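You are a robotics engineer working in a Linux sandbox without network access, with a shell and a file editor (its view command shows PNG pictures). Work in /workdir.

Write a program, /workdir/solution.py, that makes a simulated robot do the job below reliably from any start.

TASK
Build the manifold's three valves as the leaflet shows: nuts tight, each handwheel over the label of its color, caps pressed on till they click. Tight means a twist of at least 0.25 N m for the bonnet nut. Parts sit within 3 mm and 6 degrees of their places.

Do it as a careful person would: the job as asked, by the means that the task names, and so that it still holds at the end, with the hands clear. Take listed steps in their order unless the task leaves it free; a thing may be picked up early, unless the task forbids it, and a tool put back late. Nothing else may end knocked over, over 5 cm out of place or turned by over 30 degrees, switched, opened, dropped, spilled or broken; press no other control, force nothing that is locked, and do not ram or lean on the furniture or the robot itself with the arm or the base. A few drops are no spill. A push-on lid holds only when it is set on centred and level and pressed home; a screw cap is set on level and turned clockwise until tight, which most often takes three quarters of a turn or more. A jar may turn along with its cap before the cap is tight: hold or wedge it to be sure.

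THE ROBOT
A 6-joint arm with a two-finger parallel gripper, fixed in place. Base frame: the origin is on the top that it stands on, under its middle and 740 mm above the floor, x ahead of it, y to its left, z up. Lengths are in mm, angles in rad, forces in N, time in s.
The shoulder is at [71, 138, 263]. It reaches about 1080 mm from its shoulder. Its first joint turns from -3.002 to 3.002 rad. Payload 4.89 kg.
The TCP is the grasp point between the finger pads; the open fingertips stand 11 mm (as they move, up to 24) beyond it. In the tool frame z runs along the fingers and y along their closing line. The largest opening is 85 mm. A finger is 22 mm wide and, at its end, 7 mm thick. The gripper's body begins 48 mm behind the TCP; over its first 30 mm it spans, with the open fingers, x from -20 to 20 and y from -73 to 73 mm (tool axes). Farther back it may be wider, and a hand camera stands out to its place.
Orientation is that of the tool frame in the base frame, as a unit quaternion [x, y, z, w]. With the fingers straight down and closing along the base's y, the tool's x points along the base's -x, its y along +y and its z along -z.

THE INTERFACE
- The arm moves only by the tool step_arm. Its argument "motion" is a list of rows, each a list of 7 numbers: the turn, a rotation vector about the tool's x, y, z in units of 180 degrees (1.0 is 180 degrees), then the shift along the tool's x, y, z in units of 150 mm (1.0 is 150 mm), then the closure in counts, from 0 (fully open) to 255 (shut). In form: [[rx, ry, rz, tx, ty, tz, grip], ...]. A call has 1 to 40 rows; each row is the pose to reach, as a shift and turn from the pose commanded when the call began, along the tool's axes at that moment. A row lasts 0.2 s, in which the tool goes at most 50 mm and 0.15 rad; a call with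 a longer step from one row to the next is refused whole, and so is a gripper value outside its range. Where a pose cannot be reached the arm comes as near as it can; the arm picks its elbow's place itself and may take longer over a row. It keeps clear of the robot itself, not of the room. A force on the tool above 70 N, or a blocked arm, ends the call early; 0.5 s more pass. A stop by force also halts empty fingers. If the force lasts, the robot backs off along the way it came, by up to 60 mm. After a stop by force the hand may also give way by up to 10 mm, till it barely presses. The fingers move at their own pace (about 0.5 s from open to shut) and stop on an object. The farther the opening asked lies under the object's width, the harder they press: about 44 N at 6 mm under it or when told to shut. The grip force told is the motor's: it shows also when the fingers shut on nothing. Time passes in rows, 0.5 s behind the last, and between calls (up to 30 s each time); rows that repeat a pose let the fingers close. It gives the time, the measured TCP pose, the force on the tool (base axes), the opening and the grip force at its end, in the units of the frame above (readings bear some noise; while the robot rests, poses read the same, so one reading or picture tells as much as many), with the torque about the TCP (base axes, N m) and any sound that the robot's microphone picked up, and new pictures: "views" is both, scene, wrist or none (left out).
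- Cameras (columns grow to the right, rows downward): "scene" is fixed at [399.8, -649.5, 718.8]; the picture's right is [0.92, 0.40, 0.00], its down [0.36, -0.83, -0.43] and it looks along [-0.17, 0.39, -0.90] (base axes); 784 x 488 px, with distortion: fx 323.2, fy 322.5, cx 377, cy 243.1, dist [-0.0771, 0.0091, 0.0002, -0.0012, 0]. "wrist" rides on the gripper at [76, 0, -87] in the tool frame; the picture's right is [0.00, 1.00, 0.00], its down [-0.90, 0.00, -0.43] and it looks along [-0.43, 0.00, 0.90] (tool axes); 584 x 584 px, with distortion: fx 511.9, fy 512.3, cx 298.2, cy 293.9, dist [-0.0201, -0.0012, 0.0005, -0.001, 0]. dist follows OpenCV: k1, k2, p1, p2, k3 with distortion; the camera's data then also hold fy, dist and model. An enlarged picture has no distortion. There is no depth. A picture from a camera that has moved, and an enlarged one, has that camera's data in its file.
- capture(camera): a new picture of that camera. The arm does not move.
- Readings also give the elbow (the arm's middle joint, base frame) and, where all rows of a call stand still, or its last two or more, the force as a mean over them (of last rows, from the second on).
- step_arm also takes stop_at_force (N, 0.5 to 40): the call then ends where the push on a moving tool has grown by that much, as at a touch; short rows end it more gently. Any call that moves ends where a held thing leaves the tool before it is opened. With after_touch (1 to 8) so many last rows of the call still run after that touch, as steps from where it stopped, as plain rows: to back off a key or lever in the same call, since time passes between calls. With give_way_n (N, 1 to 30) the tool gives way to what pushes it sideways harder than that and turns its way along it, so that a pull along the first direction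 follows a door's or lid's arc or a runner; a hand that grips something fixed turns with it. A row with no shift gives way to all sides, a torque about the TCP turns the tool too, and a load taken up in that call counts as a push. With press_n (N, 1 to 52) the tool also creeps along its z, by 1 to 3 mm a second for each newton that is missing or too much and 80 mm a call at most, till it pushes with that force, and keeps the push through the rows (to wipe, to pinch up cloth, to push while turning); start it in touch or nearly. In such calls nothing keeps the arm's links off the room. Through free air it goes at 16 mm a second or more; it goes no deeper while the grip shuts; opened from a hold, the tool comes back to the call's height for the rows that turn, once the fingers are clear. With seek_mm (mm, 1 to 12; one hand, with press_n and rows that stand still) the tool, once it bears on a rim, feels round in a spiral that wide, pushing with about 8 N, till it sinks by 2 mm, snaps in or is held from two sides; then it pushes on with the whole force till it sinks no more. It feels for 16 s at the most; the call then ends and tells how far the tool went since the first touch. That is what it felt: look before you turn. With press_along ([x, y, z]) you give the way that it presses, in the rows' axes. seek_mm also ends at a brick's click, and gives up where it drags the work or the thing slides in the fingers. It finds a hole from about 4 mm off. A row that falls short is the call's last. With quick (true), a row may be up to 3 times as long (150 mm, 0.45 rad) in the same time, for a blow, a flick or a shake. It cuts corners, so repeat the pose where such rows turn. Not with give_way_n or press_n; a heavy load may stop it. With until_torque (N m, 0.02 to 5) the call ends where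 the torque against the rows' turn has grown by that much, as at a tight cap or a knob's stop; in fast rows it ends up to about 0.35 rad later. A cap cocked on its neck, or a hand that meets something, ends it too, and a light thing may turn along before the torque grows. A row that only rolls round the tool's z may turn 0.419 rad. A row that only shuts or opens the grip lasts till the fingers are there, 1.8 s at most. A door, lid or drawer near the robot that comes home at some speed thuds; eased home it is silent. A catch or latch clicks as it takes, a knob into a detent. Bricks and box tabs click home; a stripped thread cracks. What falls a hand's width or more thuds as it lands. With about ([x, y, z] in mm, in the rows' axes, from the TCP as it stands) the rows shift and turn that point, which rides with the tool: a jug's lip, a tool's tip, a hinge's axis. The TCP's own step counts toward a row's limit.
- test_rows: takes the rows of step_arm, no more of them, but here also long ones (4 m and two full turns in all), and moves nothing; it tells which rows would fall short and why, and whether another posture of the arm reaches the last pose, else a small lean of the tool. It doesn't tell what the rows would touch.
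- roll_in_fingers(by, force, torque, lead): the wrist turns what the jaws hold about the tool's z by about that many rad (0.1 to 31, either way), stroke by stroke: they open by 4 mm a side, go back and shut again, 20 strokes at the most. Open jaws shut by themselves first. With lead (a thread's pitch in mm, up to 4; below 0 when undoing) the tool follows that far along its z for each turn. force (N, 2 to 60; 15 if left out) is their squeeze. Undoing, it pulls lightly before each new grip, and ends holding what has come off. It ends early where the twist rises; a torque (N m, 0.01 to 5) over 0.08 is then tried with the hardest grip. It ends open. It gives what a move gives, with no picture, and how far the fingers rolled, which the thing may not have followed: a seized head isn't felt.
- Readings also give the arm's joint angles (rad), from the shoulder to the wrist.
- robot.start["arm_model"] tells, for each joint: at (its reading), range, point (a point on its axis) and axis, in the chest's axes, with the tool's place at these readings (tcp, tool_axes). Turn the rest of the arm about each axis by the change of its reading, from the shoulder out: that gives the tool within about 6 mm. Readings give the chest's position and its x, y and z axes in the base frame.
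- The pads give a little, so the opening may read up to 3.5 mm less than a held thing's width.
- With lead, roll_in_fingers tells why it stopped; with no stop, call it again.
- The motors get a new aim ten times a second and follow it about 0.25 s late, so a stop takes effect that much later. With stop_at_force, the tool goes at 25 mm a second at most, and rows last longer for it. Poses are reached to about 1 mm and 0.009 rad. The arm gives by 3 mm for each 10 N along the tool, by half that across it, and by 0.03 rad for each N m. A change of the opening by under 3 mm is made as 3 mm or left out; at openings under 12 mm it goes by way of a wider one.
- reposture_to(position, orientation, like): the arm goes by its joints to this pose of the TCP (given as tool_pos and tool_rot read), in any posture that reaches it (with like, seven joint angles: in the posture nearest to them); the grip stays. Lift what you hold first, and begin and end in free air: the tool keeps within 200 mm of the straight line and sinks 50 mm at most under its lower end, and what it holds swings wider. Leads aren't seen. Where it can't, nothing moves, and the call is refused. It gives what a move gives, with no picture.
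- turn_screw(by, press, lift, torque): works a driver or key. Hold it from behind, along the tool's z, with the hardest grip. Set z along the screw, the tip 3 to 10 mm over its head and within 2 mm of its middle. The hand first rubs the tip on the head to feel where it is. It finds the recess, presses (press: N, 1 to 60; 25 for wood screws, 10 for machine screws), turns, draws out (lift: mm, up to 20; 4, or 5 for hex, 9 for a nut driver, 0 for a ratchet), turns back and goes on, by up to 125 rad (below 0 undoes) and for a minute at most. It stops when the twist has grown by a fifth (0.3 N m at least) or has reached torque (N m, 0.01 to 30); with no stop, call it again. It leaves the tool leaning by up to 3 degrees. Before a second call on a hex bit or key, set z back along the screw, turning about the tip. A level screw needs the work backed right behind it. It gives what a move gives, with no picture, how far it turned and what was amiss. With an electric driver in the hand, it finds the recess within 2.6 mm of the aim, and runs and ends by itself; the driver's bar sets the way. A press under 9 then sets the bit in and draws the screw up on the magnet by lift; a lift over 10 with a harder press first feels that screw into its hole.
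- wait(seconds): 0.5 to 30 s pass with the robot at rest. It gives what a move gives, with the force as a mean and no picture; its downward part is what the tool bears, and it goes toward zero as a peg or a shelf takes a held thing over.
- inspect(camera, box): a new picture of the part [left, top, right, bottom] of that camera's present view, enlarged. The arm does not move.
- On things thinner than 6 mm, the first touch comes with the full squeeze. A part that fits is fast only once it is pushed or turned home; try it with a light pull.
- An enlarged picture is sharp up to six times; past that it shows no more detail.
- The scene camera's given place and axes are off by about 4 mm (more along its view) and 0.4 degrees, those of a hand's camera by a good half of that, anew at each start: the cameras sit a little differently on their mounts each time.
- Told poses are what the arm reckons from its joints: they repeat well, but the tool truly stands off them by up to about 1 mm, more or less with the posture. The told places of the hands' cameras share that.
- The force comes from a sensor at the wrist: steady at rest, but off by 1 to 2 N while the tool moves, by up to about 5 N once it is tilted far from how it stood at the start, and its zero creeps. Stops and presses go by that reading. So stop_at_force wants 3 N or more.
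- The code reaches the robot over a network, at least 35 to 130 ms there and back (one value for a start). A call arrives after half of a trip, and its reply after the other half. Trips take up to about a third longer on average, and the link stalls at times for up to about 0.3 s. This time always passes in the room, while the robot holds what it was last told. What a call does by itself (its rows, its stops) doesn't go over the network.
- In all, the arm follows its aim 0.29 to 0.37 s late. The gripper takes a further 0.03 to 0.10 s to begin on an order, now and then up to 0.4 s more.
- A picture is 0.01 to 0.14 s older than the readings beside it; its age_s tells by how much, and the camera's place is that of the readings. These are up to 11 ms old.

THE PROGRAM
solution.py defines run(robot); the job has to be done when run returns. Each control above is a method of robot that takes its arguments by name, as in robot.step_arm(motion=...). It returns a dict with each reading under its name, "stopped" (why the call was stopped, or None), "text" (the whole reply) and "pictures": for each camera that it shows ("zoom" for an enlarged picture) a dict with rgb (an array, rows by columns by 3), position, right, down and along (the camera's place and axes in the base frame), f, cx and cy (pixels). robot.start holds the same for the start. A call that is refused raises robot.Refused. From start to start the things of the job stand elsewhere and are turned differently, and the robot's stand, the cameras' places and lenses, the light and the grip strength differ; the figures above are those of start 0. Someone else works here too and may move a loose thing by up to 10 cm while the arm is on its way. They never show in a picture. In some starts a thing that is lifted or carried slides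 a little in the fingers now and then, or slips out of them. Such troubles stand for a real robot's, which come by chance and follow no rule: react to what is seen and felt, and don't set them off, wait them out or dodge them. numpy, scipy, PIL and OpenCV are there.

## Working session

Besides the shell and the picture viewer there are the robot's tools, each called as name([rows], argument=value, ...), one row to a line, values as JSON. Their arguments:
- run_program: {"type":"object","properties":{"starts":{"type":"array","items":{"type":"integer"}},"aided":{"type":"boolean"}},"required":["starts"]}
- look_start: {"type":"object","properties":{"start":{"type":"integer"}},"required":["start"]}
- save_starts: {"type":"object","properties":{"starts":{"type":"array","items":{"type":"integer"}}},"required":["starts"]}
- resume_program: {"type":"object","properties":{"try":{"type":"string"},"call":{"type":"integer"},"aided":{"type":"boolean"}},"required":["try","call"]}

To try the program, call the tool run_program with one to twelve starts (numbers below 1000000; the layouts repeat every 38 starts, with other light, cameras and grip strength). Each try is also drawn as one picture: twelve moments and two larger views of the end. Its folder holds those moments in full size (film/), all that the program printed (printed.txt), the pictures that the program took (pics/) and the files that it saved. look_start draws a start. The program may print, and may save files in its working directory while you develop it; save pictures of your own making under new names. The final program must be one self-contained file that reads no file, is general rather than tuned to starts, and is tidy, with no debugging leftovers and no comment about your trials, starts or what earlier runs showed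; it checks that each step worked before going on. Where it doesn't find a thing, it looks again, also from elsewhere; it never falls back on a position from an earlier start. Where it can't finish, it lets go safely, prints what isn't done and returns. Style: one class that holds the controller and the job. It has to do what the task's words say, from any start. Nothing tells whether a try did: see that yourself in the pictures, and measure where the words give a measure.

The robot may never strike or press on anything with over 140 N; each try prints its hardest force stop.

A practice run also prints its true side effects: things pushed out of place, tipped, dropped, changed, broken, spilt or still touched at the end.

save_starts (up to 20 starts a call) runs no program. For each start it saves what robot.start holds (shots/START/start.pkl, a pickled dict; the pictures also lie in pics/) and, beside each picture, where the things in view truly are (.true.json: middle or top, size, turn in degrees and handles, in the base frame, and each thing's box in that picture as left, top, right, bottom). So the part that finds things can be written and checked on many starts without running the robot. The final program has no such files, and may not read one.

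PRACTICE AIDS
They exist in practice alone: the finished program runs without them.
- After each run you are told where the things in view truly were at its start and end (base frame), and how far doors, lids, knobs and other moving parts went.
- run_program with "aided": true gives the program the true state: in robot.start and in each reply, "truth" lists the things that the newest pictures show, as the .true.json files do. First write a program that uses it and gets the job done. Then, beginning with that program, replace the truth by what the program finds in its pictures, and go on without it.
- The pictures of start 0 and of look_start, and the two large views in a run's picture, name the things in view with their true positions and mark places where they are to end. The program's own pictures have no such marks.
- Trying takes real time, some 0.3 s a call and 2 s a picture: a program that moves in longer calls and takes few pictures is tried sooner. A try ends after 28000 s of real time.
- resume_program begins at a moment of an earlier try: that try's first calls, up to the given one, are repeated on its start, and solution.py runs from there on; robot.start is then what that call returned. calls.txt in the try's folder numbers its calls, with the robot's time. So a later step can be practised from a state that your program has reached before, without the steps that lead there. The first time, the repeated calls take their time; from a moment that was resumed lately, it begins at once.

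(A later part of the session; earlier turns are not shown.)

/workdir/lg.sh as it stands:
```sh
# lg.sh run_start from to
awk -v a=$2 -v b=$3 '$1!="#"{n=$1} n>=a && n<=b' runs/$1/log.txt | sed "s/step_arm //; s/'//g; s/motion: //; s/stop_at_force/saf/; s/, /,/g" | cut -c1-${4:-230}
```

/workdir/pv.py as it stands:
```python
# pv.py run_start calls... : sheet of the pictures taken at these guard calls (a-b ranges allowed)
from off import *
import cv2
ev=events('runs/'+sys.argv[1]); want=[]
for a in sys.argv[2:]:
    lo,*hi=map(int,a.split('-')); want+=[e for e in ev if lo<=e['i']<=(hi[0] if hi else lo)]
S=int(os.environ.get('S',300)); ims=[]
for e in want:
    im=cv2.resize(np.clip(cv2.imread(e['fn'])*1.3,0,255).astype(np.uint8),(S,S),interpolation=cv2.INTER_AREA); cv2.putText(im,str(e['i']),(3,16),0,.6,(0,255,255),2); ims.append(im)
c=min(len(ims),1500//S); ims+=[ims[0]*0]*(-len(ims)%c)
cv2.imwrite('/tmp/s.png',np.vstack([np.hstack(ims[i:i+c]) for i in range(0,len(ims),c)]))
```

```bash
cd /workdir && grep -H "^# station" runs/0{27,28,32}_start*/log.txt | awk '{a=$4; gsub(/[\[,]/,"",a); if (a<-2.05 || $3=="True") print}' | grep -v 032_start17 | sed 's/runs.//; s/.log.txt:# station//' | cut -c1-120; grep -n -B3 -A6 "would fall" runs/032_start6/log.txt | grep -E "^[0-9]+.#" | cut -c1-140;  grep -n -B3 -A6 "would fall" runs/032_start21/log.txt | grep -E "^[0-9]+.#" | cut -c1-140; sh lg.sh 032_start25 436 472 170
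```

```text
028_start12 0.0 [-1.25, 610.81, 100.82, 0.0, 0.0, -0.38] 0.0 [0.0, 0.0, 75.0]
028_start12 0.0 [-1.49, 359.56, 100.82, 0.0, 0.0, -0.18] 0.0 [0.0, 0.0, 75.0]
028_start12 0.0 [-1.25, 555.11, 100.82, 0.0, 0.0, -0.03] 0.0 [0.0, 0.0, 75.0]
028_start12 0.0 [-1.61, 670.18, 79.25, 0.0, 0.0, 0.31] 0.0 [0.0, 0.0, 75.0]
028_start12 0.0 [-1.33, 788.48, 79.25, 0.0, 0.0, -0.28] 0.0 [0.0, 0.0, 75.0]
028_start12 0.0 [-1.22, 750.51, 34.71, 0.31, 0.03, -0.08] 18.0 [-9.79, 21.0, 71.33]
028_start12 0.0 [-1.33, 789.15, 79.25, 0.0, 0.0, -0.02] 0.0 [0.0, 0.0, 75.0]
028_start12 0.0 [-1.38, 781.38, 67.49, 0.1, -0.0, 0.02] 6.0 [-1.36, 7.72, 74.59]
028_start12 0.0 [-1.78, 514.67, 77.66, 0.0, 0.0, -2.22] 0.0 [0.0, 0.0, 75.0]
028_start12 0.0 [-1.83, 354.7, 83.39, -0.06, -0.09, -0.95] 6.0 [5.04, -6.01, 74.59]
028_start12 0.0 [-1.87, 521.65, 84.25, -0.32, -0.28, -0.69] 24.0 [12.89, -27.65, 68.52]
028_start12 0.0 [-1.8, 358.26, 72.64, -0.21, -0.37, -1.04] 24.0 [23.05, -19.98, 68.52]
028_start12 0.0 [-1.26, 535.35, 77.21, 0.0, 0.0, 1.61] 0.0 [0.0, 0.0, 75.0]
028_start12 0.0 [-1.64, 302.93, 77.21, 0.0, 0.0, 1.28] 0.0 [0.0, 0.0, 75.0]
028_start12 0.0 [-1.53, 700.65, 80.22, 0.0, 0.0, -0.31] 0.0 [0.0, 0.0, 75.0]
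028_start12 0.0 [-1.7, 573.59, 80.22, 0.0, 0.0, -0.47] 0.0 [0.0, 0.0, 75.0]
028_start12 0.0 [-1.35, 422.84, 80.22, 0.0, 0.0, -0.21] 0.0 [0.0, 0.0, 75.0]
028_start15 0.0 [-1.62, 574.65, 101.06, 0.0, 0.0, -0.57] 0.0 [0.0, 0.0, 75.0]
028_start15 0.0 [-1.81, 413.49, 101.06, 0.0, 0.0, 0.54] 0.0 [0.0, 0.0, 75.0]
028_start15 0.0 [-1.55, 725.57, 101.06, 0.0, 0.0, -0.59] 0.0 [0.0, 0.0, 75.0]
028_start15 0.0 [-1.36, 730.73, 79.49, 0.0, 0.0, -0.05] 0.0 [0.0, 0.0, 75.0]
028_start15 0.0 [-1.5, 779.51, 79.49, 0.0, 0.0, -0.45] 0.0 [0.0, 0.0, 75.0]
028_start15 0.0 [-1.43, 735.1, 9.73, 0.3, -0.44, 0.94] 30.0 [28.73, 24.1, 64.95]
028_start15 0.0 [-1.14, 536.5, 79.49, 0.0, 0.0, 0.08] 0.0 [0.0, 0.0, 75.0]
028_start15 0.0 [-1.24, 321.69, 77.9, 0.0, 0.0, -0.45] 0.0 [0.0, 0.0, 75.0]
028_start15 0.0 [-1.84, 321.49, 22.88, 0.31, -0.29, -2.41] 24.0 [26.42, 15.25, 68.52]
028_start15 0.0 [-1.94, 542.6, 49.1, -3.3, 3.42, -1.04] 18.0 [14.9, -17.75, 71.33]
028_start15 0.0 [-1.81, 373.65, 5.0, -0.32, -0.79, -1.14] 48.0 [47.84, -28.6, 50.18]
028_start15 0.0 [-1.14, 534.87, 77.44, 0.0, 0.0, -0.01] 0.0 [0.0, 0.0, 75.0]
028_start15 0.0 [-1.14, 536.62, 77.44, 0.0, 0.0, 1.28] 0.0 [0.0, 0.0, 75.0]
028_start15 0.0 [-1.7, 242.21, 92.3, -0.29, -0.13, -0.4] 18.0 [6.64, -22.2, 71.33]
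028_start15 0.0 [-1.4, 357.21, 80.46, 0.0, 0.0, -0.09] 0.0 [0.0, 0.0, 75.0]
028_start15 0.0 [-1.45, 240.98, 80.46, 0.0, 0.0, -0.06] 0.0 [0.0, 0.0, 75.0]
028_start15 0.0 [-1.84, 291.01, 98.5, -0.24, -0.2, -0.68] 18.0 [5.22, -11.2, 78.04]
028_start17 0.0 [-1.69, 541.03, 100.79, 0.0, 0.0, -0.38] 0.0 [0.0, 0.0, 75.0]
028_start17 0.0 [-1.23, 445.96, 100.79, 0.0, 0.0, -0.19] 0.0 [0.0, 0.0, 75.0]
028_start17 0.0 [-1.17, 504.33, 100.79, 0.0, 0.0, -0.03] 0.0 [0.0, 0.0, 75.0]
028_start17 0.0 [-1.36, 395.8, 79.22, 0.0, 0.0, 0.04] 0.0 [0.0, 0.0, 75.0]
028_start17 0.0 [-1.32, 660.35, 79.22, 0.0, 0.0, -0.18] 0.0 [0.0, 0.0, 75.0]
028_start17 0.0 [-1.29, 788.02, 79.22, 0.0, 0.0, -0.07] 0.0 [0.0, 0.0, 75.0]
028_start17 0.0 [-1.69, 256.89, 86.39, -0.34, -0.25, -0.6] 24.0 [15.25, -26.42, 68.52]
028_start17 0.0 [-1.14, 536.74, 77.63, 0.0, 0.0, -1.14] 0.0 [0.0, 0.0, 75.0]
028_start17 0.0 [-1.47, 261.65, 77.17, 0.0, 0.0, 0.06] 0.0 [0.0, 0.0, 75.0]
028_start17 0.0 [-1.83, 464.29, 42.41, -0.46, -0.59, -0.84] 42.0 [33.01, -37.8, 55.74]
028_start17 0.0 [-1.14, 536.33, 77.17, 0.0, 0.0, -0.2] 0.0 [0.0, 0.0, 75.0]
028_start17 0.0 [-1.77, 431.63, 80.19, 0.0, 0.0, -2.55] 0.0 [0.0, 0.0, 75.0]
028_start17 0.0 [-1.62, 600.6, 80.19, 0.0, 0.0, 0.82] 0.0 [0.0, 0.0, 75.0]
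028_start17 0.0 [-1.78, 489.24, 80.19, 0.0, 0.0, -0.03] 0.0 [0.0, 0.0, 75.0]
028_start18 0.0 [-1.52, 691.41, 100.87, 0.0, 0.0, -0.64] 0.0 [0.0, 0.0, 75.0]
028_start18 0.0 [-1.64, 715.11, 100.87, 0.0, 0.0, -0.94] 0.0 [0.0, 0.0, 75.0]
028_start18 0.0 [-1.58, 757.72, 100.87, 0.0, 0.0, -0.01] 0.0 [0.0, 0.0, 75.0]
028_start18 0.0 [-1.41, 462.31, 100.87, 0.0, 0.0, 0.16] 0.0 [0.0, 0.0, 75.0]
028_start18 0.0 [-1.41, 462.33, 100.87, 0.0, 0.0, 0.85] 0.0 [0.0, 0.0, 75.0]
028_start18 0.0 [-1.41, 462.12, 100.87, 0.0, 0.0, 0.07] 0.0 [0.0, 0.0, 75.0]
028_start18 0.0 [-1.41, 462.37, 100.87, 0.0, 0.0, 0.77] 0.0 [0.0, 0.0, 75.0]
028_start18 0.0 [-1.41, 462.62, 100.87, 0.0, 0.0, 0.42] 0.0 [0.0, 0.0, 75.0]
028_start18 0.0 [-1.41, 462.73, 100.87, 0.0, 0.0, 0.94] 0.0 [0.0, 0.0, 75.0]
028_start18 0.0 [-1.41, 462.66, 100.87, 0.0, 0.0, 0.86] 0.0 [0.0, 0.0, 75.0]
028_start18 0.0 [-1.54, 377.54, 79.3, 0.0, 0.0, 0.03] 0.0 [0.0, 0.0, 75.0]
028_start18 0.0 [-1.82, 518.44, 79.3, 0.0, 0.0, -0.34] 0.0 [0.0, 0.0, 75.0]
028_start18 0.0 [-1.91, 560.36, 89.1, -0.37, -0.2, -0.48] 24.0 [5.3, -30.04, 68.52]
028_start18 0.0 [-1.97, 575.34, 71.47, -0.55, -0.33, -0.48] 36.0 [7.66, -43.41, 60.68]
028_start18 0.0 [-1.48, 327.88, 77.71, 0.0, 0.0, -0.17] 0.0 [0.0, 0.0, 75.0]
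028_start18 0.0 [-1.78, 309.35, 83.5, -0.48, -0.21, -0.38] 30.0 [8.21, -36.59, 64.95]
028_start18 0.0 [-1.48, 328.02, 77.25, 0.0, 0.0, -0.06] 0.0 [0.0, 0.0, 75.0]
028_start18 0.0 [-1.48, 327.96, 77.25, 0.0, 0.0, -0.26] 0.0 [0.0, 0.0, 75.0]
028_start18 0.0 [-1.67, 592.25, 80.27, 0.0, 0.0, -0.45] 0.0 [0.0, 0.0, 75.0]
028_start18 0.0 [-1.74, 206.61, 80.27, 0.0, 0.0, 0.1] 0.0 [0.0, 0.0, 75.0]
028_start19 0.0 [-1.13, 442.5, 100.83, 0.0, 0.0, -1.04] 0.0 [0.0, 0.0, 75.0]
028_start19 0.0 [-1.27, 646.32, 100.83, 0.0, 0.0, -0.22] 0.0 [0.0, 0.0, 75.0]
028_start19 0.0 [-1.54, 700.65, 100.83, 0.0, 0.0, -0.05] 0.0 [0.0, 0.0, 75.0]
028_start19 0.0 [-1.76, 412.25, 79.26, 0.0, 0.0, -0.1] 0.0 [0.0, 0.0, 75.0]
028_start19 0.0 [-1.25, 422.66, 79.26, 0.0, 0.0, -0.99] 0.0 [0.0, 0.0, 75.0]
028_start19 0.0 [-1.39, 700.19, 79.26, 0.0, 0.0, 0.01] 0.0 [0.0, 0.0, 75.0]
028_start19 0.0 [-1.87, 528.27, 87.54, -3.04, 3.16, 0.22] 6.0 [3.92, 6.79, 74.59]
028_start19 0.0 [-1.34, 221.22, 93.28, -0.29, -0.12, -0.36] 18.0 [13.29, -18.98, 71.33]
028_start19 0.0 [-1.75, 311.07, -7.93, -0.18, -0.82, -1.32] 48.0 [52.37, -19.06, 50.18]
028_start19 0.0 [-1.04, 508.65, 77.67, 0.0, 0.0, -0.16] 0.0 [0.0, 0.0, 75.0]
028_start19 0.0 [-1.81, 436.4, 13.36, -3.54, 3.27, 2.84] 24.0 [2.8, -30.38, 68.52]
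028_start19 0.0 [-1.04, 504.64, 77.21, 0.0, 0.0, 0.05] 0.0 [0.0, 0.0, 75.0]
028_start19 0.0 [-1.04, 500.29, 77.21, 0.0, 0.0, 0.3] 0.0 [0.0, 0.0, 75.0]
028_start19 0.0 [-1.8, 415.05, 62.75, -3.04, 3.55, 1.31] 24.0 [30.5, 0.42, 68.52]
028_start19 0.0 [-1.68, 461.51, 80.23, 0.0, 0.0, -0.46] 0.0 [0.0, 0.0, 75.0]
028_start19 0.0 [-1.45, 264.91, 80.23, 0.0, 0.0, -0.05] 0.0 [0.0, 0.0, 75.0]
028_start19 0.0 [-1.28, 488.87, 80.23, 0.0, 0.0, 0.64] 0.0 [0.0, 0.0, 75.0]
028_start21 0.0 [-1.53, 668.98, 113.86, -0.27, -0.17, -0.55] 18.0 [13.29, -18.98, 71.33]
028_start21 0.0 [-1.57, 256.64, 100.81, 0.0, 0.0, -0.17] 0.0 [0.0, 0.0, 75.0]
028_start21 0.0 [-1.29, 394.88, 100.81, 0.0, 0.0, 0.02] 0.0 [0.0, 0.0, 75.0]
028_start21 0.0 [-1.19, 519.35, 100.81, 0.0, 0.0, 0.12] 0.0 [0.0, 0.0, 75.0]
028_start21 0.0 [-1.19, 520.32, 100.81, 0.0, 0.0, 0.9] 0.0 [0.0, 0.0, 75.0]
028_start21 0.0 [-1.19, 519.43, 100.81, 0.0, 0.0, 0.81] 0.0 [0.0, 0.0, 75.0]
028_start21 0.0 [-1.19, 519.78, 100.81, 0.0, 0.0, 0.64] 0.0 [0.0, 0.0, 75.0]
028_start21 0.0 [-1.19, 520.01, 100.81, 0.0, 0.0, 0.03] 0.0 [0.0, 0.0, 75.0]
028_start21 0.0 [-1.19, 519.82, 100.81, 0.0, 0.0, 0.03] 0.0 [0.0, 0.0, 75.0]
028_start21 0.0 [-1.19, 520.01, 100.81, 0.0, 0.0, 0.12] 0.0 [0.0, 0.0, 75.0]
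028_start21 0.0 [-1.87, 508.9, 86.3, -0.08, -0.06, -0.64] 6.0 [2.68, -7.37, 74.59]
028_start21 0.0 [-1.29, 674.05, 79.24, 0.0, 0.0, 0.54] 0.0 [0.0, 0.0, 75.0]
028_start21 0.0 [-1.44, 754.42, 79.24, 0.0, 0.0, 0.05] 0.0 [0.0, 0.0, 75.0]
028_start21 0.0 [-1.92, 508.05, 31.33, -3.36, 3.5, 2.13] 24.0 [19.61, -23.37, 68.52]
028_start21 0.0 [-1.98, 553.63, 43.98, -3.23, 3.55, 1.79] 24.0 [24.99, -17.5, 68.52]
028_start21 0.0 [-1.77, 353.29, 57.12, -0.63, -0.41, -0.5] 42.0 [21.21, -45.48, 55.74]
028_start21 0.0 [-1.33, 405.44, 77.65, 0.0, 0.0, -0.02] 0.0 [0.0, 0.0, 75.0]
028_start21 0.0 [-2.04, 310.56, -85.46, 0.36, -0.77, -2.07] 48.0 [29.53, -3.44, 26.77]
028_start21 0.0 [-1.33, 406.43, 77.2, 0.0, 0.0, -1.49] 0.0 [0.0, 0.0, 75.0]
028_start21 0.0 [-1.84, 508.9, 80.21, 0.0, 0.0, -1.32] 0.0 [0.0, 0.0, 75.0]
028_start21 0.0 [-1.84, 509.17, 80.21, 0.0, 0.0, -1.32] 0.0 [0.0, 0.0, 75.0]
028_start21 0.0 [-1.84, 509.23, 80.21, 0.0, 0.0, -1.4] 0.0 [0.0, 0.0, 75.0]
028_start21 0.0 [-1.84, 509.18, 80.21, 0.0, 0.0, -1.4] 0.0 [0.0, 0.0, 75.0]
028_start21 0.0 [-1.84, 509.14, 80.21, 0.0, 0.0, -1.4] 0.0 [0.0, 0.0, 75.0]
028_start21 0.0 [-1.84, 509.07, 80.21, 0.0, 0.0, -1.4] 0.0 [0.0, 0.0, 75.0]
028_start21 0.0 [-1.84, 509.09, 80.21, 0.0, 0.0, -1.4] 0.0 [0.0, 0.0, 75.0]
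028_start21 0.0 [-1.84, 509.18, 80.21, 0.0, 0.0, -1.4] 0.0 [0.0, 0.0, 75.0]
028_start21 0.0 [-1.84, 509.21, 80.21, 0.0, 0.0, -1.4] 0.0 [0.0, 0.0, 75.0]
028_start21 0.0 [-1.84, 509.17, 80.21, 0.0, 0.0, -1.4] 0.0 [0.0, 0.0, 75.0]
028_start21 0.0 [-1.84, 509.41, 80.21, 0.0, 0.0, -1.4] 0.0 [0.0, 0.0, 75.0]
028_start21 0.0 [-1.84, 509.16, 80.21, 0.0, 0.0, -1.4] 0.0 [0.0, 0.0, 75.0]
028_start21 0.0 [-1.84, 509.16, 80.21, 0.0, 0.0, -1.4] 0.0 [0.0, 0.0, 75.0]
028_start21 0.0 [-1.84, 508.96, 80.21, 0.0, 0.0, -1.4] 0.0 [0.0, 0.0, 75.0]
028_start21 0.0 [-1.84, 509.19, 80.21, 0.0, 0.0, -1.4] 0.0 [0.0, 0.0, 75.0]
028_start21 0.0 [-1.84, 509.31, 80.21, 0.0, 0.0, -1.4] 0.0 [0.0, 0.0, 75.0]
028_start21 0.0 [-1.84, 509.27, 80.21, 0.0, 0.0, -1.4] 0.0 [0.0, 0.0, 75.0]
028_start21 0.0 [-1.84, 509.31, 80.21, 0.0, 0.0, -1.4] 0.0 [0.0, 0.0, 75.0]
028_start21 0.0 [-1.84, 509.24, 80.21, 0.0, 0.0, -1.4] 0.0 [0.0, 0.0, 75.0]
028_start21 0.0 [-1.84, 509.21, 80.21, 0.0, 0.0, -1.4] 0.0 [0.0, 0.0, 75.0]
028_start21 0.0 [-1.84, 509.22, 80.21, 0.0, 0.0, -1.4] 0.0 [0.0, 0.0, 75.0]
028_start21 0.0 [-1.84, 509.29, 80.21, 0.0, 0.0, -1.4] 0.0 [0.0, 0.0, 75.0]
028_start21 0.0 [-1.84, 509.19, 80.21, 0.0, 0.0, -1.4] 0.0 [0.0, 0.0, 75.0]
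028_start21 0.0 [-1.84, 509.08, 80.21, 0.0, 0.0, -1.4] 0.0 [0.0, 0.0, 75.0]
028_start21 0.0 [-1.84, 509.15, 80.21, 0.0, 0.0, -1.4] 0.0 [0.0, 0.0, 75.0]
028_start21 0.0 [-1.84, 509.28, 80.21, 0.0, 0.0, -1.4] 0.0 [0.0, 0.0, 75.0]
028_start21 0.0 [-1.84, 509.5, 80.21, 0.0, 0.0, -1.4] 0.0 [0.0, 0.0, 75.0]
028_start21 0.0 [-1.84, 509.24, 80.21, 0.0, 0.0, -1.4] 0.0 [0.0, 0.0, 75.0]
028_start21 0.0 [-1.84, 509.3, 80.21, 0.0, 0.0, -1.4] 0.0 [0.0, 0.0, 75.0]
028_start26 0.0 [-0.61, 244.87, 100.95, 0.0, 0.0, -0.61] 0.0 [0.0, 0.0, 75.0]
028_start26 0.0 [-0.43, 282.63, 100.95, 0.0, 0.0, 0.0] 0.0 [0.0, 0.0, 75.0]
028_start26 0.0 [-0.33, 237.43, 100.95, 0.0, 0.0, 0.02] 0.0 [0.0, 0.0, 75.0]
028_start26 0.0 [-0.53, 507.61, 79.38, 0.0, 0.0, -0.18] 0.0 [0.0, 0.0, 75.0]
028_start26 0.0 [-0.24, 409.84, 79.38, 0.0, 0.0, -0.68] 0.0 [0.0, 0.0, 75.0]
028_start26 0.0 [-0.44, 591.92, 79.38, 0.0, 0.0, -0.01] 0.0 [0.0, 0.0, 75.0]
028_start26 0.0 [-0.98, 369.68, 77.79, 0.0, 0.0, -0.28] 0.0 [0.0, 0.0, 75.0]
028_start26 0.0 [-0.95, 361.64, 77.79, 0.0, 0.0, -2.34] 0.0 [0.0, 0.0, 75.0]
028_start26 0.0 [-1.27, 264.78, 77.79, 0.0, 0.0, -0.4] 0.0 [0.0, 0.0, 75.0]
028_start26 0.0 [-0.75, 256.18, 60.88, -0.67, -0.32, -0.37] 42.0 [48.47, -12.99, 55.74]
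028_start26 0.0 [-0.21, 438.91, 77.79, 0.0, 0.0, -0.12] 0.0 [0.0, 0.0, 75.0]
028_start26 0.0 [-1.84, 292.68, 85.78, -0.1, -0.04, -0.37] 6.0 [0.77, -7.8, 74.59]
028_start26 0.0 [-1.62, 183.92, 77.34, 0.0, 0.0, 0.09] 0.0 [0.0, 0.0, 75.0]
028_start26 0.0 [-0.49, 224.78, 94.6, -0.31, -0.01, -0.02] 18.0 [20.66, -10.51, 71.33]
028_start26 0.0 [-1.11, 319.56, 80.35, 0.0, 0.0, -0.59] 0.0 [0.0, 0.0, 75.0]
028_start26 0.0 [-1.92, 398.48, -19.69, -1.15, 0.08, 0.04] 66.0 [-28.96, -62.1, 30.51]
028_start26 0.0 [-0.21, 442.63, 80.35, 0.0, 0.0, 0.05] 0.0 [0.0, 0.0, 75.0]
028_start26 0.0 [-0.31, 511.1, 80.35, 0.0, 0.0, 0.04] 0.0 [0.0, 0.0, 75.0]
028_start5 0.0 [-1.14, 598.65, 101.13, 0.0, 0.0, -0.53] 0.0 [0.0, 0.0, 75.0]
028_start5 0.0 [-1.36, 338.69, 101.13, 0.0, 0.0, -0.13] 0.0 [0.0, 0.0, 75.0]
028_start5 0.0 [-1.46, 759.09, 101.13, 0.0, 0.0, 0.03] 0.0 [0.0, 0.0, 75.0]
028_start5 0.0 [-1.24, 650.54, 79.56, 0.0, 0.0, 0.68] 0.0 [0.0, 0.0, 75.0]
028_start5 0.0 [-1.35, 778.96, 79.56, 0.0, 0.0, -0.04] 0.0 [0.0, 0.0, 75.0]
028_start5 0.0 [-1.35, 765.44, 35.16, 0.31, 0.04, -0.12] 18.0 [-7.93, 21.78, 71.33]
028_start5 0.0 [-1.34, 418.77, 77.97, 0.0, 0.0, -0.03] 0.0 [0.0, 0.0, 75.0]
028_start5 0.0 [-1.62, 289.08, 77.97, 0.0, 0.0, 0.64] 0.0 [0.0, 0.0, 75.0]
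028_start5 0.0 [-1.8, 354.25, 81.64, -0.29, -0.31, -0.8] 24.0 [17.5, -24.99, 68.52]
028_start5 0.0 [-1.6, 576.1, 77.52, 0.0, 0.0, -1.9] 0.0 [0.0, 0.0, 75.0]
028_start5 0.0 [-1.86, 308.45, -68.8, 0.44, -0.74, -2.18] 48.0 [55.15, 8.06, 50.18]
028_start5 0.0 [-1.28, 410.12, 77.52, 0.0, 0.0, -0.93] 0.0 [0.0, 0.0, 75.0]
028_start5 0.0 [-1.45, 261.8, 77.52, 0.0, 0.0, -0.63] 0.0 [0.0, 0.0, 75.0]
028_start5 0.0 [-1.29, 587.88, 80.53, 0.0, 0.0, 1.5] 0.0 [0.0, 0.0, 75.0]
028_start5 0.0 [-1.13, 480.22, 80.53, 0.0, 0.0, 0.27] 0.0 [0.0, 0.0, 75.0]
028_start5 0.0 [-1.72, 239.43, 94.5, -0.19, -0.08, -0.4] 12.0 [4.04, -15.06, 73.36]
028_start8 0.0 [-1.63, 617.17, 100.95, 0.0, 0.0, -0.06] 0.0 [0.0, 0.0, 75.0]
028_start8 0.0 [-1.22, 593.1, 100.95, 0.0, 0.0, 0.35] 0.0 [0.0, 0.0, 75.0]
028_start8 0.0 [-1.22, 484.73, 100.95, 0.0, 0.0, 0.0] 0.0 [0.0, 0.0, 75.0]
028_start8 0.0 [-1.21, 785.42, 100.95, 0.0, 0.0, 0.01] 0.0 [0.0, 0.0, 75.0]
028_start8 0.0 [-1.54, 679.61, 79.38, 0.0, 0.0, 1.08] 0.0 [0.0, 0.0, 75.0]
028_start8 0.0 [-1.56, 790.35, 60.06, 0.14, 0.16, 2.29] 12.0 [-11.95, 10.02, 73.36]
028_start8 0.0 [-1.31, 738.71, -10.91, 0.52, -0.04, 0.07] 30.0 [-6.51, 36.93, 64.95]
028_start8 0.0 [-1.21, 489.93, 79.38, 0.0, 0.0, 0.62] 0.0 [0.0, 0.0, 75.0]
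028_start8 0.0 [-1.75, 552.9, 77.79, 0.0, 0.0, -0.18] 0.0 [0.0, 0.0, 75.0]
028_start8 0.0 [-1.85, 342.09, 85.36, -0.08, -0.07, -0.71] 6.0 [3.31, -7.11, 74.59]
028_start8 0.0 [-1.82, 445.72, 78.08, -0.25, -0.34, -0.91] 24.0 [19.61, -23.37, 68.52]
028_start8 0.0 [-1.52, 323.78, 77.33, 0.0, 0.0, -0.1] 0.0 [0.0, 0.0, 75.0]
028_start8 0.0 [-1.5, 378.59, 77.33, 0.0, 0.0, 1.01] 0.0 [0.0, 0.0, 75.0]
028_start8 0.0 [-1.95, 384.44, -50.13, 0.5, -0.56, 0.77] 42.0 [48.39, 13.31, 55.74]
028_start8 0.0 [-1.21, 492.46, 77.33, 0.0, 0.0, 1.58] 0.0 [0.0, 0.0, 75.0]
028_start8 0.0 [-1.82, 473.07, 73.39, -0.02, -0.21, 1.65] 12.0 [14.77, -4.99, 73.36]
028_start8 0.0 [-1.25, 703.05, 80.35, 0.0, 0.0, 1.28] 0.0 [0.0, 0.0, 75.0]
028_start8 0.0 [-1.4, 404.11, 80.35, 0.0, 0.0, 0.43] 0.0 [0.0, 0.0, 75.0]
028_start8 0.0 [-1.83, 263.86, 80.35, 0.0, 0.0, 0.18] 0.0 [0.0, 0.0, 75.0]
028_start9 0.0 [-1.74, 476.35, 101.09, 0.0, 0.0, -0.26] 0.0 [0.0, 0.0, 75.0]
028_start9 0.0 [-1.16, 526.6, 101.09, 0.0, 0.0, -0.03] 0.0 [0.0, 0.0, 75.0]
028_start9 0.0 [-1.39, 742.19, 101.09, 0.0, 0.0, -0.08] 0.0 [0.0, 0.0, 75.0]
028_start9 0.0 [-1.28, 565.31, 79.52, 0.0, 0.0, 1.95] 0.0 [0.0, 0.0, 75.0]
028_start9 0.0 [-1.13, 707.16, 79.52, 0.0, 0.0, 0.44] 0.0 [0.0, 0.0, 75.0]
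028_start9 0.0 [-1.36, 780.2, 67.76, 0.1, -0.0, 0.03] 6.0 [-1.36, 7.72, 74.59]
< truncated lines 193-259 >
...75.0]
032_start18 False [-1.75, 261.83, 85.66, -0.34, -0.25, -0.61] 24.0 [13.89, -27.16, 68.52]
032_start18 False [-1.19, 520.83, 77.25, 0.0, 0.0, -0.05] 0.0 [0.0, 0.0, 75.0]
032_start18 False [-1.92, 479.36, 31.04, -3.2, 3.66, 1.69] 30.0 [33.7, -16.44, 64.95]
032_start18 False [-1.19, 521.6, 77.25, 0.0, 0.0, 0.91] 0.0 [0.0, 0.0, 75.0]
032_start18 False [-1.67, 592.52, 80.27, 0.0, 0.0, -0.54] 0.0 [0.0, 0.0, 75.0]
032_start18 False [-1.74, 205.79, 80.27, 0.0, 0.0, -0.6] 0.0 [0.0, 0.0, 75.0]
032_start18 False [-1.32, 421.84, 80.27, 0.0, 0.0, -0.1] 0.0 [0.0, 0.0, 75.0]
032_start20 False [-1.68, 497.5, 101.04, 0.0, 0.0, 0.24] 0.0 [0.0, 0.0, 75.0]
032_start20 False [-1.33, 322.35, 101.04, 0.0, 0.0, 0.07] 0.0 [0.0, 0.0, 75.0]
032_start20 False [-1.28, 770.44, 101.04, 0.0, 0.0, 0.03] 0.0 [0.0, 0.0, 75.0]
032_start20 False [-1.18, 621.65, 79.47, 0.0, 0.0, -0.04] 0.0 [0.0, 0.0, 75.0]
032_start20 False [-1.19, 392.7, 79.47, 0.0, 0.0, 0.03] 0.0 [0.0, 0.0, 75.0]
032_start20 False [-1.15, 760.5, 79.47, 0.0, 0.0, -0.63] 0.0 [0.0, 0.0, 75.0]
032_start20 False [-1.83, 313.53, 87.39, -0.15, -0.15, -0.77] 12.0 [7.8, -13.5, 73.36]
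032_start20 False [-1.93, 467.03, 50.26, -0.12, -0.17, -0.96] 12.0 [4.77, -6.81, 39.13]
032_start20 False [-1.82, 379.97, 48.38, -0.11, -0.51, -1.36] 30.0 [33.99, -15.85, 64.95]
032_start20 False [-1.23, 404.23, 77.88, 0.0, 0.0, -0.19] 0.0 [0.0, 0.0, 75.0]
032_start20 False [-1.23, 406.41, 77.88, 0.0, 0.0, 0.07] 0.0 [0.0, 0.0, 75.0]
032_start20 False [-1.49, 215.99, 77.43, 0.0, 0.0, 0.08] 0.0 [0.0, 0.0, 75.0]
032_start20 False [-1.96, 461.03, 10.83, 0.27, -0.46, -2.13] 30.0 [37.28, 4.05, 64.95]
032_start20 False [-1.23, 403.79, 77.43, 0.0, 0.0, -0.12] 0.0 [0.0, 0.0, 75.0]
032_start20 False [-1.88, 169.29, 77.43, 0.0, 0.0, 0.54] 0.0 [0.0, 0.0, 75.0]
032_start20 False [-1.24, 510.73, 80.44, 0.0, 0.0, -0.01] 0.0 [0.0, 0.0, 75.0]
032_start20 False [-1.71, 272.99, 94.44, 0.0, 0.0, 0.73] 0.0 [0.0, 0.0, 75.0]
032_start20 False [-1.86, 342.55, 55.05, 0.2, -0.05, 0.23] 12.0 [7.8, 13.5, 73.36]
032_start20 False [-1.73, 270.08, 80.44, 0.0, 0.0, 0.19] 0.0 [0.0, 0.0, 75.0]
032_start21 False [-1.53, 668.75, 113.88, -0.27, -0.17, -0.55] 18.0 [13.29, -18.98, 71.33]
032_start21 False [-1.57, 256.55, 100.81, 0.0, 0.0, -0.17] 0.0 [0.0, 0.0, 75.0]
032_start21 False [-1.29, 394.34, 100.81, 0.0, 0.0, 0.02] 0.0 [0.0, 0.0, 75.0]
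032_start21 False [-1.9, 480.61, 79.24, 0.0, 0.0, 0.02] 0.0 [0.0, 0.0, 75.0]
032_start21 False [-1.29, 673.03, 79.24, 0.0, 0.0, 0.02] 0.0 [0.0, 0.0, 75.0]
032_start21 False [-1.44, 753.65, 79.24, 0.0, 0.0, -0.04] 0.0 [0.0, 0.0, 75.0]
032_start21 False [-1.94, 490.46, 43.3, -3.32, 3.52, 2.02] 24.0 [11.5, -11.5, 76.54]
032_start21 False [-1.98, 554.22, 43.9, -3.23, 3.55, 1.79] 24.0 [24.99, -17.5, 68.52]
032_start21 False [-1.78, 313.64, 66.97, -0.5, -0.4, -0.63] 36.0 [22.04, -38.18, 60.68]
032_start21 False [-1.19, 519.05, 77.65, 0.0, 0.0, -0.32] 0.0 [0.0, 0.0, 75.0]
032_start21 False [-1.19, 518.88, 77.2, 0.0, 0.0, -0.04] 0.0 [0.0, 0.0, 75.0]
032_start21 False [-1.96, 390.56, -17.82, -0.09, -0.83, -1.45] 48.0 [49.84, -24.96, 50.18]
032_start21 False [-1.19, 519.4, 77.2, 0.0, 0.0, -0.05] 0.0 [0.0, 0.0, 75.0]
032_start21 False [-2.02, 520.08, -6.54, -3.4, 3.72, 2.01] 36.0 [30.08, -32.23, 60.68]
032_start21 False [-1.19, 518.52, 77.2, 0.0, 0.0, 0.02] 0.0 [0.0, 0.0, 75.0]
032_start21 False [-1.93, 504.59, 93.93, -0.19, -0.09, -0.44] 12.0 [1.36, -15.53, 73.36]
032_start21 False [-1.5, 305.92, 80.21, 0.0, 0.0, -0.11] 0.0 [0.0, 0.0, 75.0]
032_start21 False [-1.33, 610.56, 80.21, 0.0, 0.0, -0.02] 0.0 [0.0, 0.0, 75.0]
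032_start22 False [-1.3, 366.68, 101.04, 0.0, 0.0, -0.08] 0.0 [0.0, 0.0, 75.0]
032_start22 False [-1.27, 726.96, 101.04, 0.0, 0.0, -0.05] 0.0 [0.0, 0.0, 75.0]
032_start22 False [-1.46, 745.83, 11.26, 0.52, 0.03, -0.06] 30.0 [-6.51, 36.93, 64.95]
032_start22 False [-1.19, 401.04, 101.04, 0.0, 0.0, -0.66] 0.0 [0.0, 0.0, 75.0]
032_start22 False [-1.38, 730.27, 79.47, 0.0, 0.0, -0.25] 0.0 [0.0, 0.0, 75.0]
032_start22 False [-1.12, 531.75, 79.47, 0.0, 0.0, 0.1] 0.0 [0.0, 0.0, 75.0]
032_start22 False [-1.12, 530.29, 79.47, 0.0, 0.0, 0.02] 0.0 [0.0, 0.0, 75.0]
032_start22 False [-1.34, 775.17, 53.53, 0.21, 0.04, -0.2] 12.0 [-6.59, 14.13, 73.36]
032_start22 False [-1.3, 475.23, 77.88, 0.0, 0.0, -0.08] 0.0 [0.0, 0.0, 75.0]
032_start22 False [-1.51, 297.06, 77.88, 0.0, 0.0, -0.03] 0.0 [0.0, 0.0, 75.0]
032_start22 False [-1.84, 457.99, 84.93, -0.2, -0.24, -0.85] 18.0 [13.29, -18.98, 71.33]
032_start22 False [-1.81, 443.89, 77.43, 0.0, 0.0, -2.28] 0.0 [0.0, 0.0, 75.0]
032_start22 False [-1.82, 386.78, 60.72, -0.24, -0.47, -1.08] 30.0 [29.13, -23.62, 64.95]
032_start22 False [-1.11, 521.68, 77.43, 0.0, 0.0, -0.05] 0.0 [0.0, 0.0, 75.0]
032_start22 False [-1.61, 217.26, 92.69, -0.21, -0.0, -0.01] 12.0 [-0.54, -15.58, 73.36]
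032_start22 False [-1.62, 590.83, 80.44, 0.0, 0.0, -0.05] 0.0 [0.0, 0.0, 75.0]
032_start22 False [-1.71, 530.17, 80.44, 0.0, 0.0, -0.05] 0.0 [0.0, 0.0, 75.0]
032_start22 False [-1.77, 229.02, 89.74, -0.14, -0.15, -0.8] 12.0 [8.94, -12.77, 73.36]
032_start23 False [-0.72, 275.78, 100.97, 0.0, 0.0, 0.07] 0.0 [0.0, 0.0, 75.0]
032_start23 False [-1.22, 352.77, 100.97, 0.0, 0.0, 0.35] 0.0 [0.0, 0.0, 75.0]
032_start23 False [-0.85, 681.27, 100.97, 0.0, 0.0, -0.42] 0.0 [0.0, 0.0, 75.0]
032_start23 False [-0.87, 528.43, 79.4, 0.0, 0.0, 1.05] 0.0 [0.0, 0.0, 75.0]
032_start23 False [-0.52, 411.86, 79.4, 0.0, 0.0, 0.1] 0.0 [0.0, 0.0, 75.0]
032_start23 False [-0.62, 657.85, 79.4, 0.0, 0.0, -0.71] 0.0 [0.0, 0.0, 75.0]
032_start23 False [-0.72, 217.97, 89.31, -0.17, -0.12, -0.62] 12.0 [15.53, -1.36, 73.36]
032_start23 False [-1.48, 197.58, 77.81, 0.0, 0.0, -1.05] 0.0 [0.0, 0.0, 75.0]
032_start23 False [-1.31, 251.05, 88.9, -0.37, -0.21, -0.49] 24.0 [21.57, -21.57, 68.52]
032_start23 False [-1.1, 191.6, 77.36, 0.0, 0.0, 0.16] 0.0 [0.0, 0.0, 75.0]
032_start23 False [-1.06, 392.68, 68.29, 0.08, -0.07, -2.41] 6.0 [1.76, 7.64, 74.59]
032_start23 False [-1.61, 264.67, 77.36, 0.0, 0.0, -0.03] 0.0 [0.0, 0.0, 75.0]
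032_start23 False [-0.95, 265.48, 80.37, 0.0, 0.0, 0.62] 0.0 [0.0, 0.0, 75.0]
032_start23 False [-0.54, 323.88, 80.37, 0.0, 0.0, 0.34] 0.0 [0.0, 0.0, 75.0]
032_start23 False [-1.28, 298.64, 80.37, -3.14, 3.14, 0.03] 0.0 [0.0, 0.0, 75.0]
032_start24 False [-1.64, 509.28, 100.68, 0.0, 0.0, 0.72] 0.0 [0.0, 0.0, 75.0]
032_start24 False [-1.43, 353.96, 100.68, 0.0, 0.0, 0.4] 0.0 [0.0, 0.0, 75.0]
032_start24 False [-1.37, 798.84, 100.68, 0.0, 0.0, 0.12] 0.0 [0.0, 0.0, 75.0]
032_start24 False [-1.6, 602.82, 79.11, 0.0, 0.0, 0.32] 0.0 [0.0, 0.0, 75.0]
032_start24 False [-1.26, 601.44, 79.11, 0.0, 0.0, -1.52] 0.0 [0.0, 0.0, 75.0]
032_start24 False [-1.2, 761.51, 35.63, 0.3, -0.09, 0.27] 18.0 [-2.02, 23.09, 71.33]
032_start24 False [-1.79, 469.24, 77.52, 0.0, 0.0, -0.22] 0.0 [0.0, 0.0, 75.0]
032_start24 False [-1.83, 303.97, 74.12, -0.02, -0.21, -1.48] 12.0 [14.65, -5.33, 73.36]
032_start24 False [-1.74, 229.29, 77.94, -0.14, -0.28, -1.11] 18.0 [18.98, -13.29, 71.33]
032_start24 False [-1.78, 199.11, 77.06, 0.0, 0.0, 0.32] 0.0 [0.0, 0.0, 75.0]
032_start24 False [-1.56, 308.72, 77.06, 0.0, 0.0, 0.5] 0.0 [0.0, 0.0, 75.0]
032_start24 False [-1.92, 311.18, -77.55, 0.53, -0.68, -2.32] 48.0 [54.48, 11.75, 50.18]
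032_start24 False [-1.17, 560.29, 77.06, 0.0, 0.0, -0.04] 0.0 [0.0, 0.0, 75.0]
032_start24 False [-1.83, 420.4, 61.05, -0.44, -0.46, -0.76] 36.0 [25.11, -36.24, 60.68]
032_start24 False [-1.17, 561.51, 77.06, 0.0, 0.0, -0.04] 0.0 [0.0, 0.0, 75.0]
032_start24 False [-1.52, 601.03, 80.08, 0.0, 0.0, -2.3] 0.0 [0.0, 0.0, 75.0]
032_start24 False [-1.38, 457.9, 80.08, 0.0, 0.0, 0.89] 0.0 [0.0, 0.0, 75.0]
032_start24 False [-1.12, 462.68, 80.08, 0.0, 0.0, 0.02] 0.0 [0.0, 0.0, 75.0]
032_start25 False [-1.49, 474.13, 101.04, 0.0, 0.0, -2.27] 0.0 [0.0, 0.0, 75.0]
032_start25 False [-1.69, 570.63, 101.04, 0.0, 0.0, -0.38] 0.0 [0.0, 0.0, 75.0]
032_start25 False [-1.32, 716.1, 101.04, 0.0, 0.0, -0.18] 0.0 [0.0, 0.0, 75.0]
032_start25 False [-1.35, 489.89, 79.47, 0.0, 0.0, -0.04] 0.0 [0.0, 0.0, 75.0]
032_start25 False [-1.28, 450.08, 79.47, 0.0, 0.0, -0.23] 0.0 [0.0, 0.0, 75.0]
032_start25 False [-1.24, 755.48, 53.11, 0.21, 0.0, -0.02] 12.0 [-5.33, 14.65, 73.36]
032_start25 False [-1.63, 282.15, 77.88, 0.0, 0.0, -0.4] 0.0 [0.0, 0.0, 75.0]
032_start25 False [-1.79, 358.68, 71.58, -0.07, -0.31, -1.34] 18.0 [21.0, -9.79, 71.33]
032_start25 False [-1.9, 495.78, 81.1, -0.28, -0.31, -0.81] 24.0 [15.25, -26.42, 68.52]
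032_start25 False [-1.91, 495.42, 50.09, -0.55, -0.51, -0.67] 42.0 [23.53, -44.33, 55.74]
032_start25 False [-1.19, 530.09, 77.42, 0.0, 0.0, -0.24] 0.0 [0.0, 0.0, 75.0]
032_start25 False [-1.19, 530.31, 77.42, 0.0, 0.0, -0.41] 0.0 [0.0, 0.0, 75.0]
032_start25 False [-1.82, 321.67, 87.82, -0.24, -0.2, -0.68] 18.0 [10.22, -20.8, 71.33]
032_start25 False [-1.63, 612.72, 80.44, 0.0, 0.0, -1.55] 0.0 [0.0, 0.0, 75.0]
032_start25 False [-1.47, 368.25, 80.44, 0.0, 0.0, -1.38] 0.0 [0.0, 0.0, 75.0]
032_start25 False [-1.33, 614.27, 80.44, 0.0, 0.0, 0.15] 0.0 [0.0, 0.0, 75.0]
032_start25 True [-1.71, 596.93, 83.44, 0.0, 0.0, 0.65] 0.0 [0.0, 0.0, 75.0]
032_start25 False [-1.74, 626.04, 88.65, -0.09, 0.05, 0.53] 6.0 [-5.04, -6.01, 74.59]
032_start25 False [-1.1, 375.67, -35.21, 0.61, -0.17, 0.25] 36.0 [-7.66, 43.41, 60.68]
032_start25 False [-1.18, 798.71, 29.84, -0.94, 0.01, 0.01] 54.0 [21.89, -56.59, 44.08]
032_start25 False [-1.18, 537.51, 80.44, 0.0, 0.0, 1.88] 0.0 [0.0, 0.0, 75.0]
032_start6 False [-1.71, 533.76, 101.05, 0.0, 0.0, 0.65] 0.0 [0.0, 0.0, 75.0]
032_start6 False [-1.45, 773.16, 55.58, 0.21, -0.37, 1.04] 24.0 [24.99, 17.5, 68.52]
032_start6 False [-1.4, 799.96, 101.05, 0.0, 0.0, 0.08] 0.0 [0.0, 0.0, 75.0]
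032_start6 False [-1.41, 469.62, 79.48, 0.0, 0.0, -0.01] 0.0 [0.0, 0.0, 75.0]
032_start6 False [-1.3, 333.15, 79.48, 0.0, 0.0, 0.01] 0.0 [0.0, 0.0, 75.0]
032_start6 False [-1.2, 543.09, 79.48, 0.0, 0.0, -0.33] 0.0 [0.0, 0.0, 75.0]
032_start6 False [-1.5, 200.64, 77.89, 0.0, 0.0, -0.02] 0.0 [0.0, 0.0, 75.0]
032_start6 False [-1.99, 581.9, 50.4, -3.28, 3.42, -1.09] 18.0 [14.9, -17.75, 71.33]
032_start6 False [-1.79, 331.88, 71.16, -0.34, -0.41, -0.84] 30.0 [24.1, -28.73, 64.95]
032_start6 False [-1.2, 509.8, 77.89, 0.0, 0.0, -0.06] 0.0 [0.0, 0.0, 75.0]
032_start6 False [-1.86, 433.84, 67.97, 0.08, -0.07, -2.47] 6.0 [6.46, 4.44, 74.59]
032_start6 False [-1.88, 406.81, 3.29, -0.05, -0.73, -1.49] 42.0 [46.86, -17.97, 55.74]
032_start6 False [-1.2, 508.98, 77.43, 0.0, 0.0, -0.67] 0.0 [0.0, 0.0, 75.0]
032_start6 False [-1.58, 362.19, 80.45, 0.0, 0.0, -0.01] 0.0 [0.0, 0.0, 75.0]
032_start6 False [-1.77, 203.53, 76.65, -0.01, -0.21, -1.51] 12.0 [15.06, -4.04, 73.36]
032_start6 False [-1.22, 616.53, 80.45, 0.0, 0.0, 0.01] 0.0 [0.0, 0.0, 75.0]
450-# pick wheel [-217.87, -531.97, -0.0] 1.0
451-# station False [-2.55, 312.6, -100.76, 0.64, 0.59, 2.5] 48.0 [2.03, 14.72, 35.38]
454-# station False [-2.24, 643.8, 52.57, -2.95, 3.23, 0.42] 12.0 [0.0, 0.0, 35.0]
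457-# station False [-2.24, 643.8, 52.57, -2.95, 3.23, -2.73] 12.0 [0.0, 0.0, 35.0]
311-# pick cover [-40.01, -331.51, 0.2] 1.0
312-# station False [-2.05, 544.36, 17.7, -3.5, 3.36, 2.62] 24.0 [2.66, -30.39, 68.52]
315-# station False [-1.94, 490.46, 43.3, -3.32, 3.52, 2.02] 24.0 [11.5, -11.5, 76.54]
436 {13,views: wrist} 1072.3 [358.2,-662.8,101.8] [-0.1,0.8,0.1] [-0.1,-0.01,-0.02] 32.8 0.1 
437 inspect {camera: wrist,box: [231,200,366,335]}  4.32 times; it has an f,cx and cy of its own
# examine cap [357.06,-662.29,0.0] 1.0 [0.84,0.9,0.0,0.91,0.92] [357.02,-661.95,0.93] 1.0
438 {2} 1074.5 [357.0,-662.8,90.2] [-0.7,1.1,0.0] [-0.14,-0.1,0.0] 32.8 0.0 
439 {13,saf: 6} 1077.9 [356.5,-662.4,26.3] [-0.5,0.7,0.8] [-0.11,-0.06,0.01] 32.8 0.1 
440 {2} 1079.3 [356.5,-662.3,26.5] [-0.5,0.3,1.0] [-0.04,-0.05,0.01] 17.7 43.0 
441 {11} 1082.2 [357.8,-662.6,101.3] [-0.2,1.0,0.3] [-0.15,-0.03,-0.01] 15.6 35.6 
442 test_rows {13}  every row is in reach
443 {14} 1086.3 [91.0,-516.0,178.2] [-0.5,1.3,-0.5] [-0.18,-0.06,-0.02] 15.1 36.0 
444 inspect {camera: wrist,box: [190,276,414,500]}  2.60 times; it has an f,cx and cy of its own
# hold cap [-1.91,-1.09,-0.0,0.0,0.05,0.38] [0.45,0.31,-2.16,10.93,0.04,0.38]
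# still
445 {2} 1088.6 [92.6,-516.2,170.9] [-0.2,1.1,0.0] [-0.15,-0.03,0.01] 15.1 36.1 
446 {2} 1089.8 [91.9,-515.6,162.4] [-0.1,1.0,0.2] [-0.15,0.0,0.01] 15.1 36.3 
447 {5,saf: 5} 1091.8 [92.4,-516.2,152.4] [-0.3,0.7,1.6] [-0.1,-0.02,0.01] 15.1 36.1 stopped in row 5: the force on the tool changed by as much as was asked; the commande
# lowered [0.29,0.12,125.9]
448 {1} 1093.0 [92.3,-516.1,152.4] [-0.4,0.4,0.4] [-0.06,-0.05,0.01] 33.3 0.0 heard: thud
449 {7} 1095.1 [92.2,-516.5,186.4] [-0.1,1.2,0.0] [-0.17,0.0,-0.02] 33.3 0.0 
450 {4} 1096.7 [92.3,-516.5,185.4] [-0.3,1.5,0.4] [-0.22,-0.05,-0.02] 0.0 33.1 
451 {2} 1097.8 [92.2,-516.5,182.1] [-0.4,0.7,0.3] [-0.11,-0.07,0.0] 0.0 32.6 
452 {7,saf: 5} 1100.0 [92.2,-515.5,156.6] [0.1,1.1,0.2] [-0.15,0.03,-0.02] 0.0 33.0 
# height cap -5.4
453 {7} 1102.2 [92.0,-515.6,186.2] [0.2,0.2,-0.1] [-0.04,0.03,-0.02] 0.0 33.3 
# GONE
454 test_rows {7}  every row is in reach
455 {8,views: wrist} 1105.0 [90.6,-321.9,395.1] [0.0,0.7,-0.1] [-0.09,0.06,-0.01] 0.0 33.0 
456 test_rows {10}  every row is in reach
457 {11,views: wrist} 1108.5 [-45.2,-533.4,361.0] [-1.5,2.2,-0.1] [-0.2,-0.1,0.15] 0.0 33.1 
458 test_rows {6}  every row is in reach
459 {7,views: wrist} 1111.1 [95.9,-668.0,395.4] [-0.8,1.9,-0.6] [-0.24,-0.07,0.12] 0.0 32.6 
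460 inspect {camera: wrist,box: [199,257,304,362]}  5.56 times; it has an f,cx and cy of its own
# identify cap [90.69,-715.77,0.0] 1.0 [0.67,1.0,0.0,0.84]
# pick cap [90.69,-715.77,0.0] 1.0
# station True [-1.71,596.93,83.44,0.0,0.0,0.65] 0.0 [0.0,0.0,75.0]
461 test_rows {22}  every row is in reach
462 {18} 1125.1 [98.3,-702.3,140.4] [-0.3,1.2,0.1] [-0.17,-0.04,0.02] 26.8 0.0 
463 {4,views: wrist} 1126.6 [97.5,-709.0,104.8] [-0.5,0.7,0.4] [-0.11,-0.07,-0.01] 26.8 0.0 
464 inspect {camera: wrist,box: [234,221,365,352]}  4.45 times; it has an f,cx and cy of its own
# examine cap [90.76,-714.85,16.0] -1.0 [0.73,0.89,0.24,0.9,0.91] [91.09,-714.52,17.04] -1.0
# REPLAN cap [90.69,-715.77,0.0] [90.76,-714.85,16.0] -1.0
# pick cap [90.76,-714.85,16.0] -1.0
# station False [-1.74,626.04,88.65,-0.09,0.05,0.53] 6.0 [-5.04,-6.01,74.59]
465 test_rows {3}  every row is in reach
466 {3,views: wrist} 1129.7 [87.5,-718.2,101.1] [-0.8,1.0,0.9] [-0.15,-0.08,-0.02] 32.8 0.1 
467 inspect {camera: wrist,box: [235,215,369,349]}  4.35 times; it has an f,cx and cy of its own
# examine cap [90.46,-714.78,16.0] -1.0 [0.72,0.96,0.22,0.93,0.95] [90.64,-714.55,17.22] -1.0
468 {2} 1131.7 [88.4,-717.7,91.1] [-0.3,1.1,0.2] [-0.17,-0.03,-0.02] 32.8 0.1 
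469 {13,saf: 6} 1135.0 [92.6,-711.9,26.9] [-0.4,1.0,-0.3] [-0.14,-0.06,0.0] 32.8 0.0 
470 {2} 1136.4 [92.7,-711.9,26.7] [-0.3,0.9,0.2] [-0.12,-0.02,0.0] 17.9 43.4 
471 {11} 1139.4 [86.9,-718.6,101.9] [0.2,0.9,-0.1] [-0.13,0.03,0.0] 17.9 42.9 
# SETDOWN 0 -3.04
472 test_rows {16}  every row is in reach
```

```bash
cd /workdir && S=400 python3 pv.py 032_start25 444 && grep -h "^# hold" runs/0{27,28,32}_start*/log.txt | python3 -c "
import sys,re,ast
for l in sys.stdin:
    a,b=[ast.literal_eval(x) for x in re.findall(r'\[.*?\]',l)]
    if max(a[4],b[4])<0.5: print(l.strip())"
```

```text
# hold cover [-0.79, -0.18, 0.0, 0.0, 0.32, 0.59] [-2.02, 0.01, 2.58, 0.35, 0.49, 0.73]
# hold cover [-0.04, -0.4, -0.0, 0.0, 0.25, 0.5] [-0.07, -0.06, 2.4, 8.14, 0.36, 0.64]
# hold cover [-0.05, 0.02, 0.0, 0.0, 0.44, 0.73] [-0.07, -0.09, -0.02, 0.57, 0.45, 0.74]
# hold wheel [-0.11, 0.03, 0.0, 0.0, 0.38, 0.55] [1.36, -0.2, -1.81, 0.73, 0.4, 0.55]
# hold wheel [0.4, -0.16, -0.0, 0.0, 0.4, 0.57] [-0.56, -0.15, 1.27, 0.16, 0.41, 0.57]
# hold cartridge [-0.56, -0.14, 0.0, 0.0, 0.47, 0.64] [-2.78, -0.01, 4.07, 1.2, 0.47, 0.65]
# hold cartridge [3.46, 0.07, 0.0, 0.0, 0.05, 0.26] [0.51, 0.17, 17.61, 0.73, 0.47, 0.54]
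# hold wheel [-0.04, -0.03, 0.0, 0.0, 0.38, 0.59] [0.69, 0.08, -1.03, 0.35, 0.36, 0.56]
# hold cover [-0.51, -0.18, 0.0, 0.0, 0.42, 0.54] [-0.04, 0.6, 2.03, 3.93, 0.29, 0.54]
# hold cap [-1.91, -1.09, -0.0, 0.0, 0.05, 0.38] [0.45, 0.31, -2.16, 10.93, 0.04, 0.38]
```

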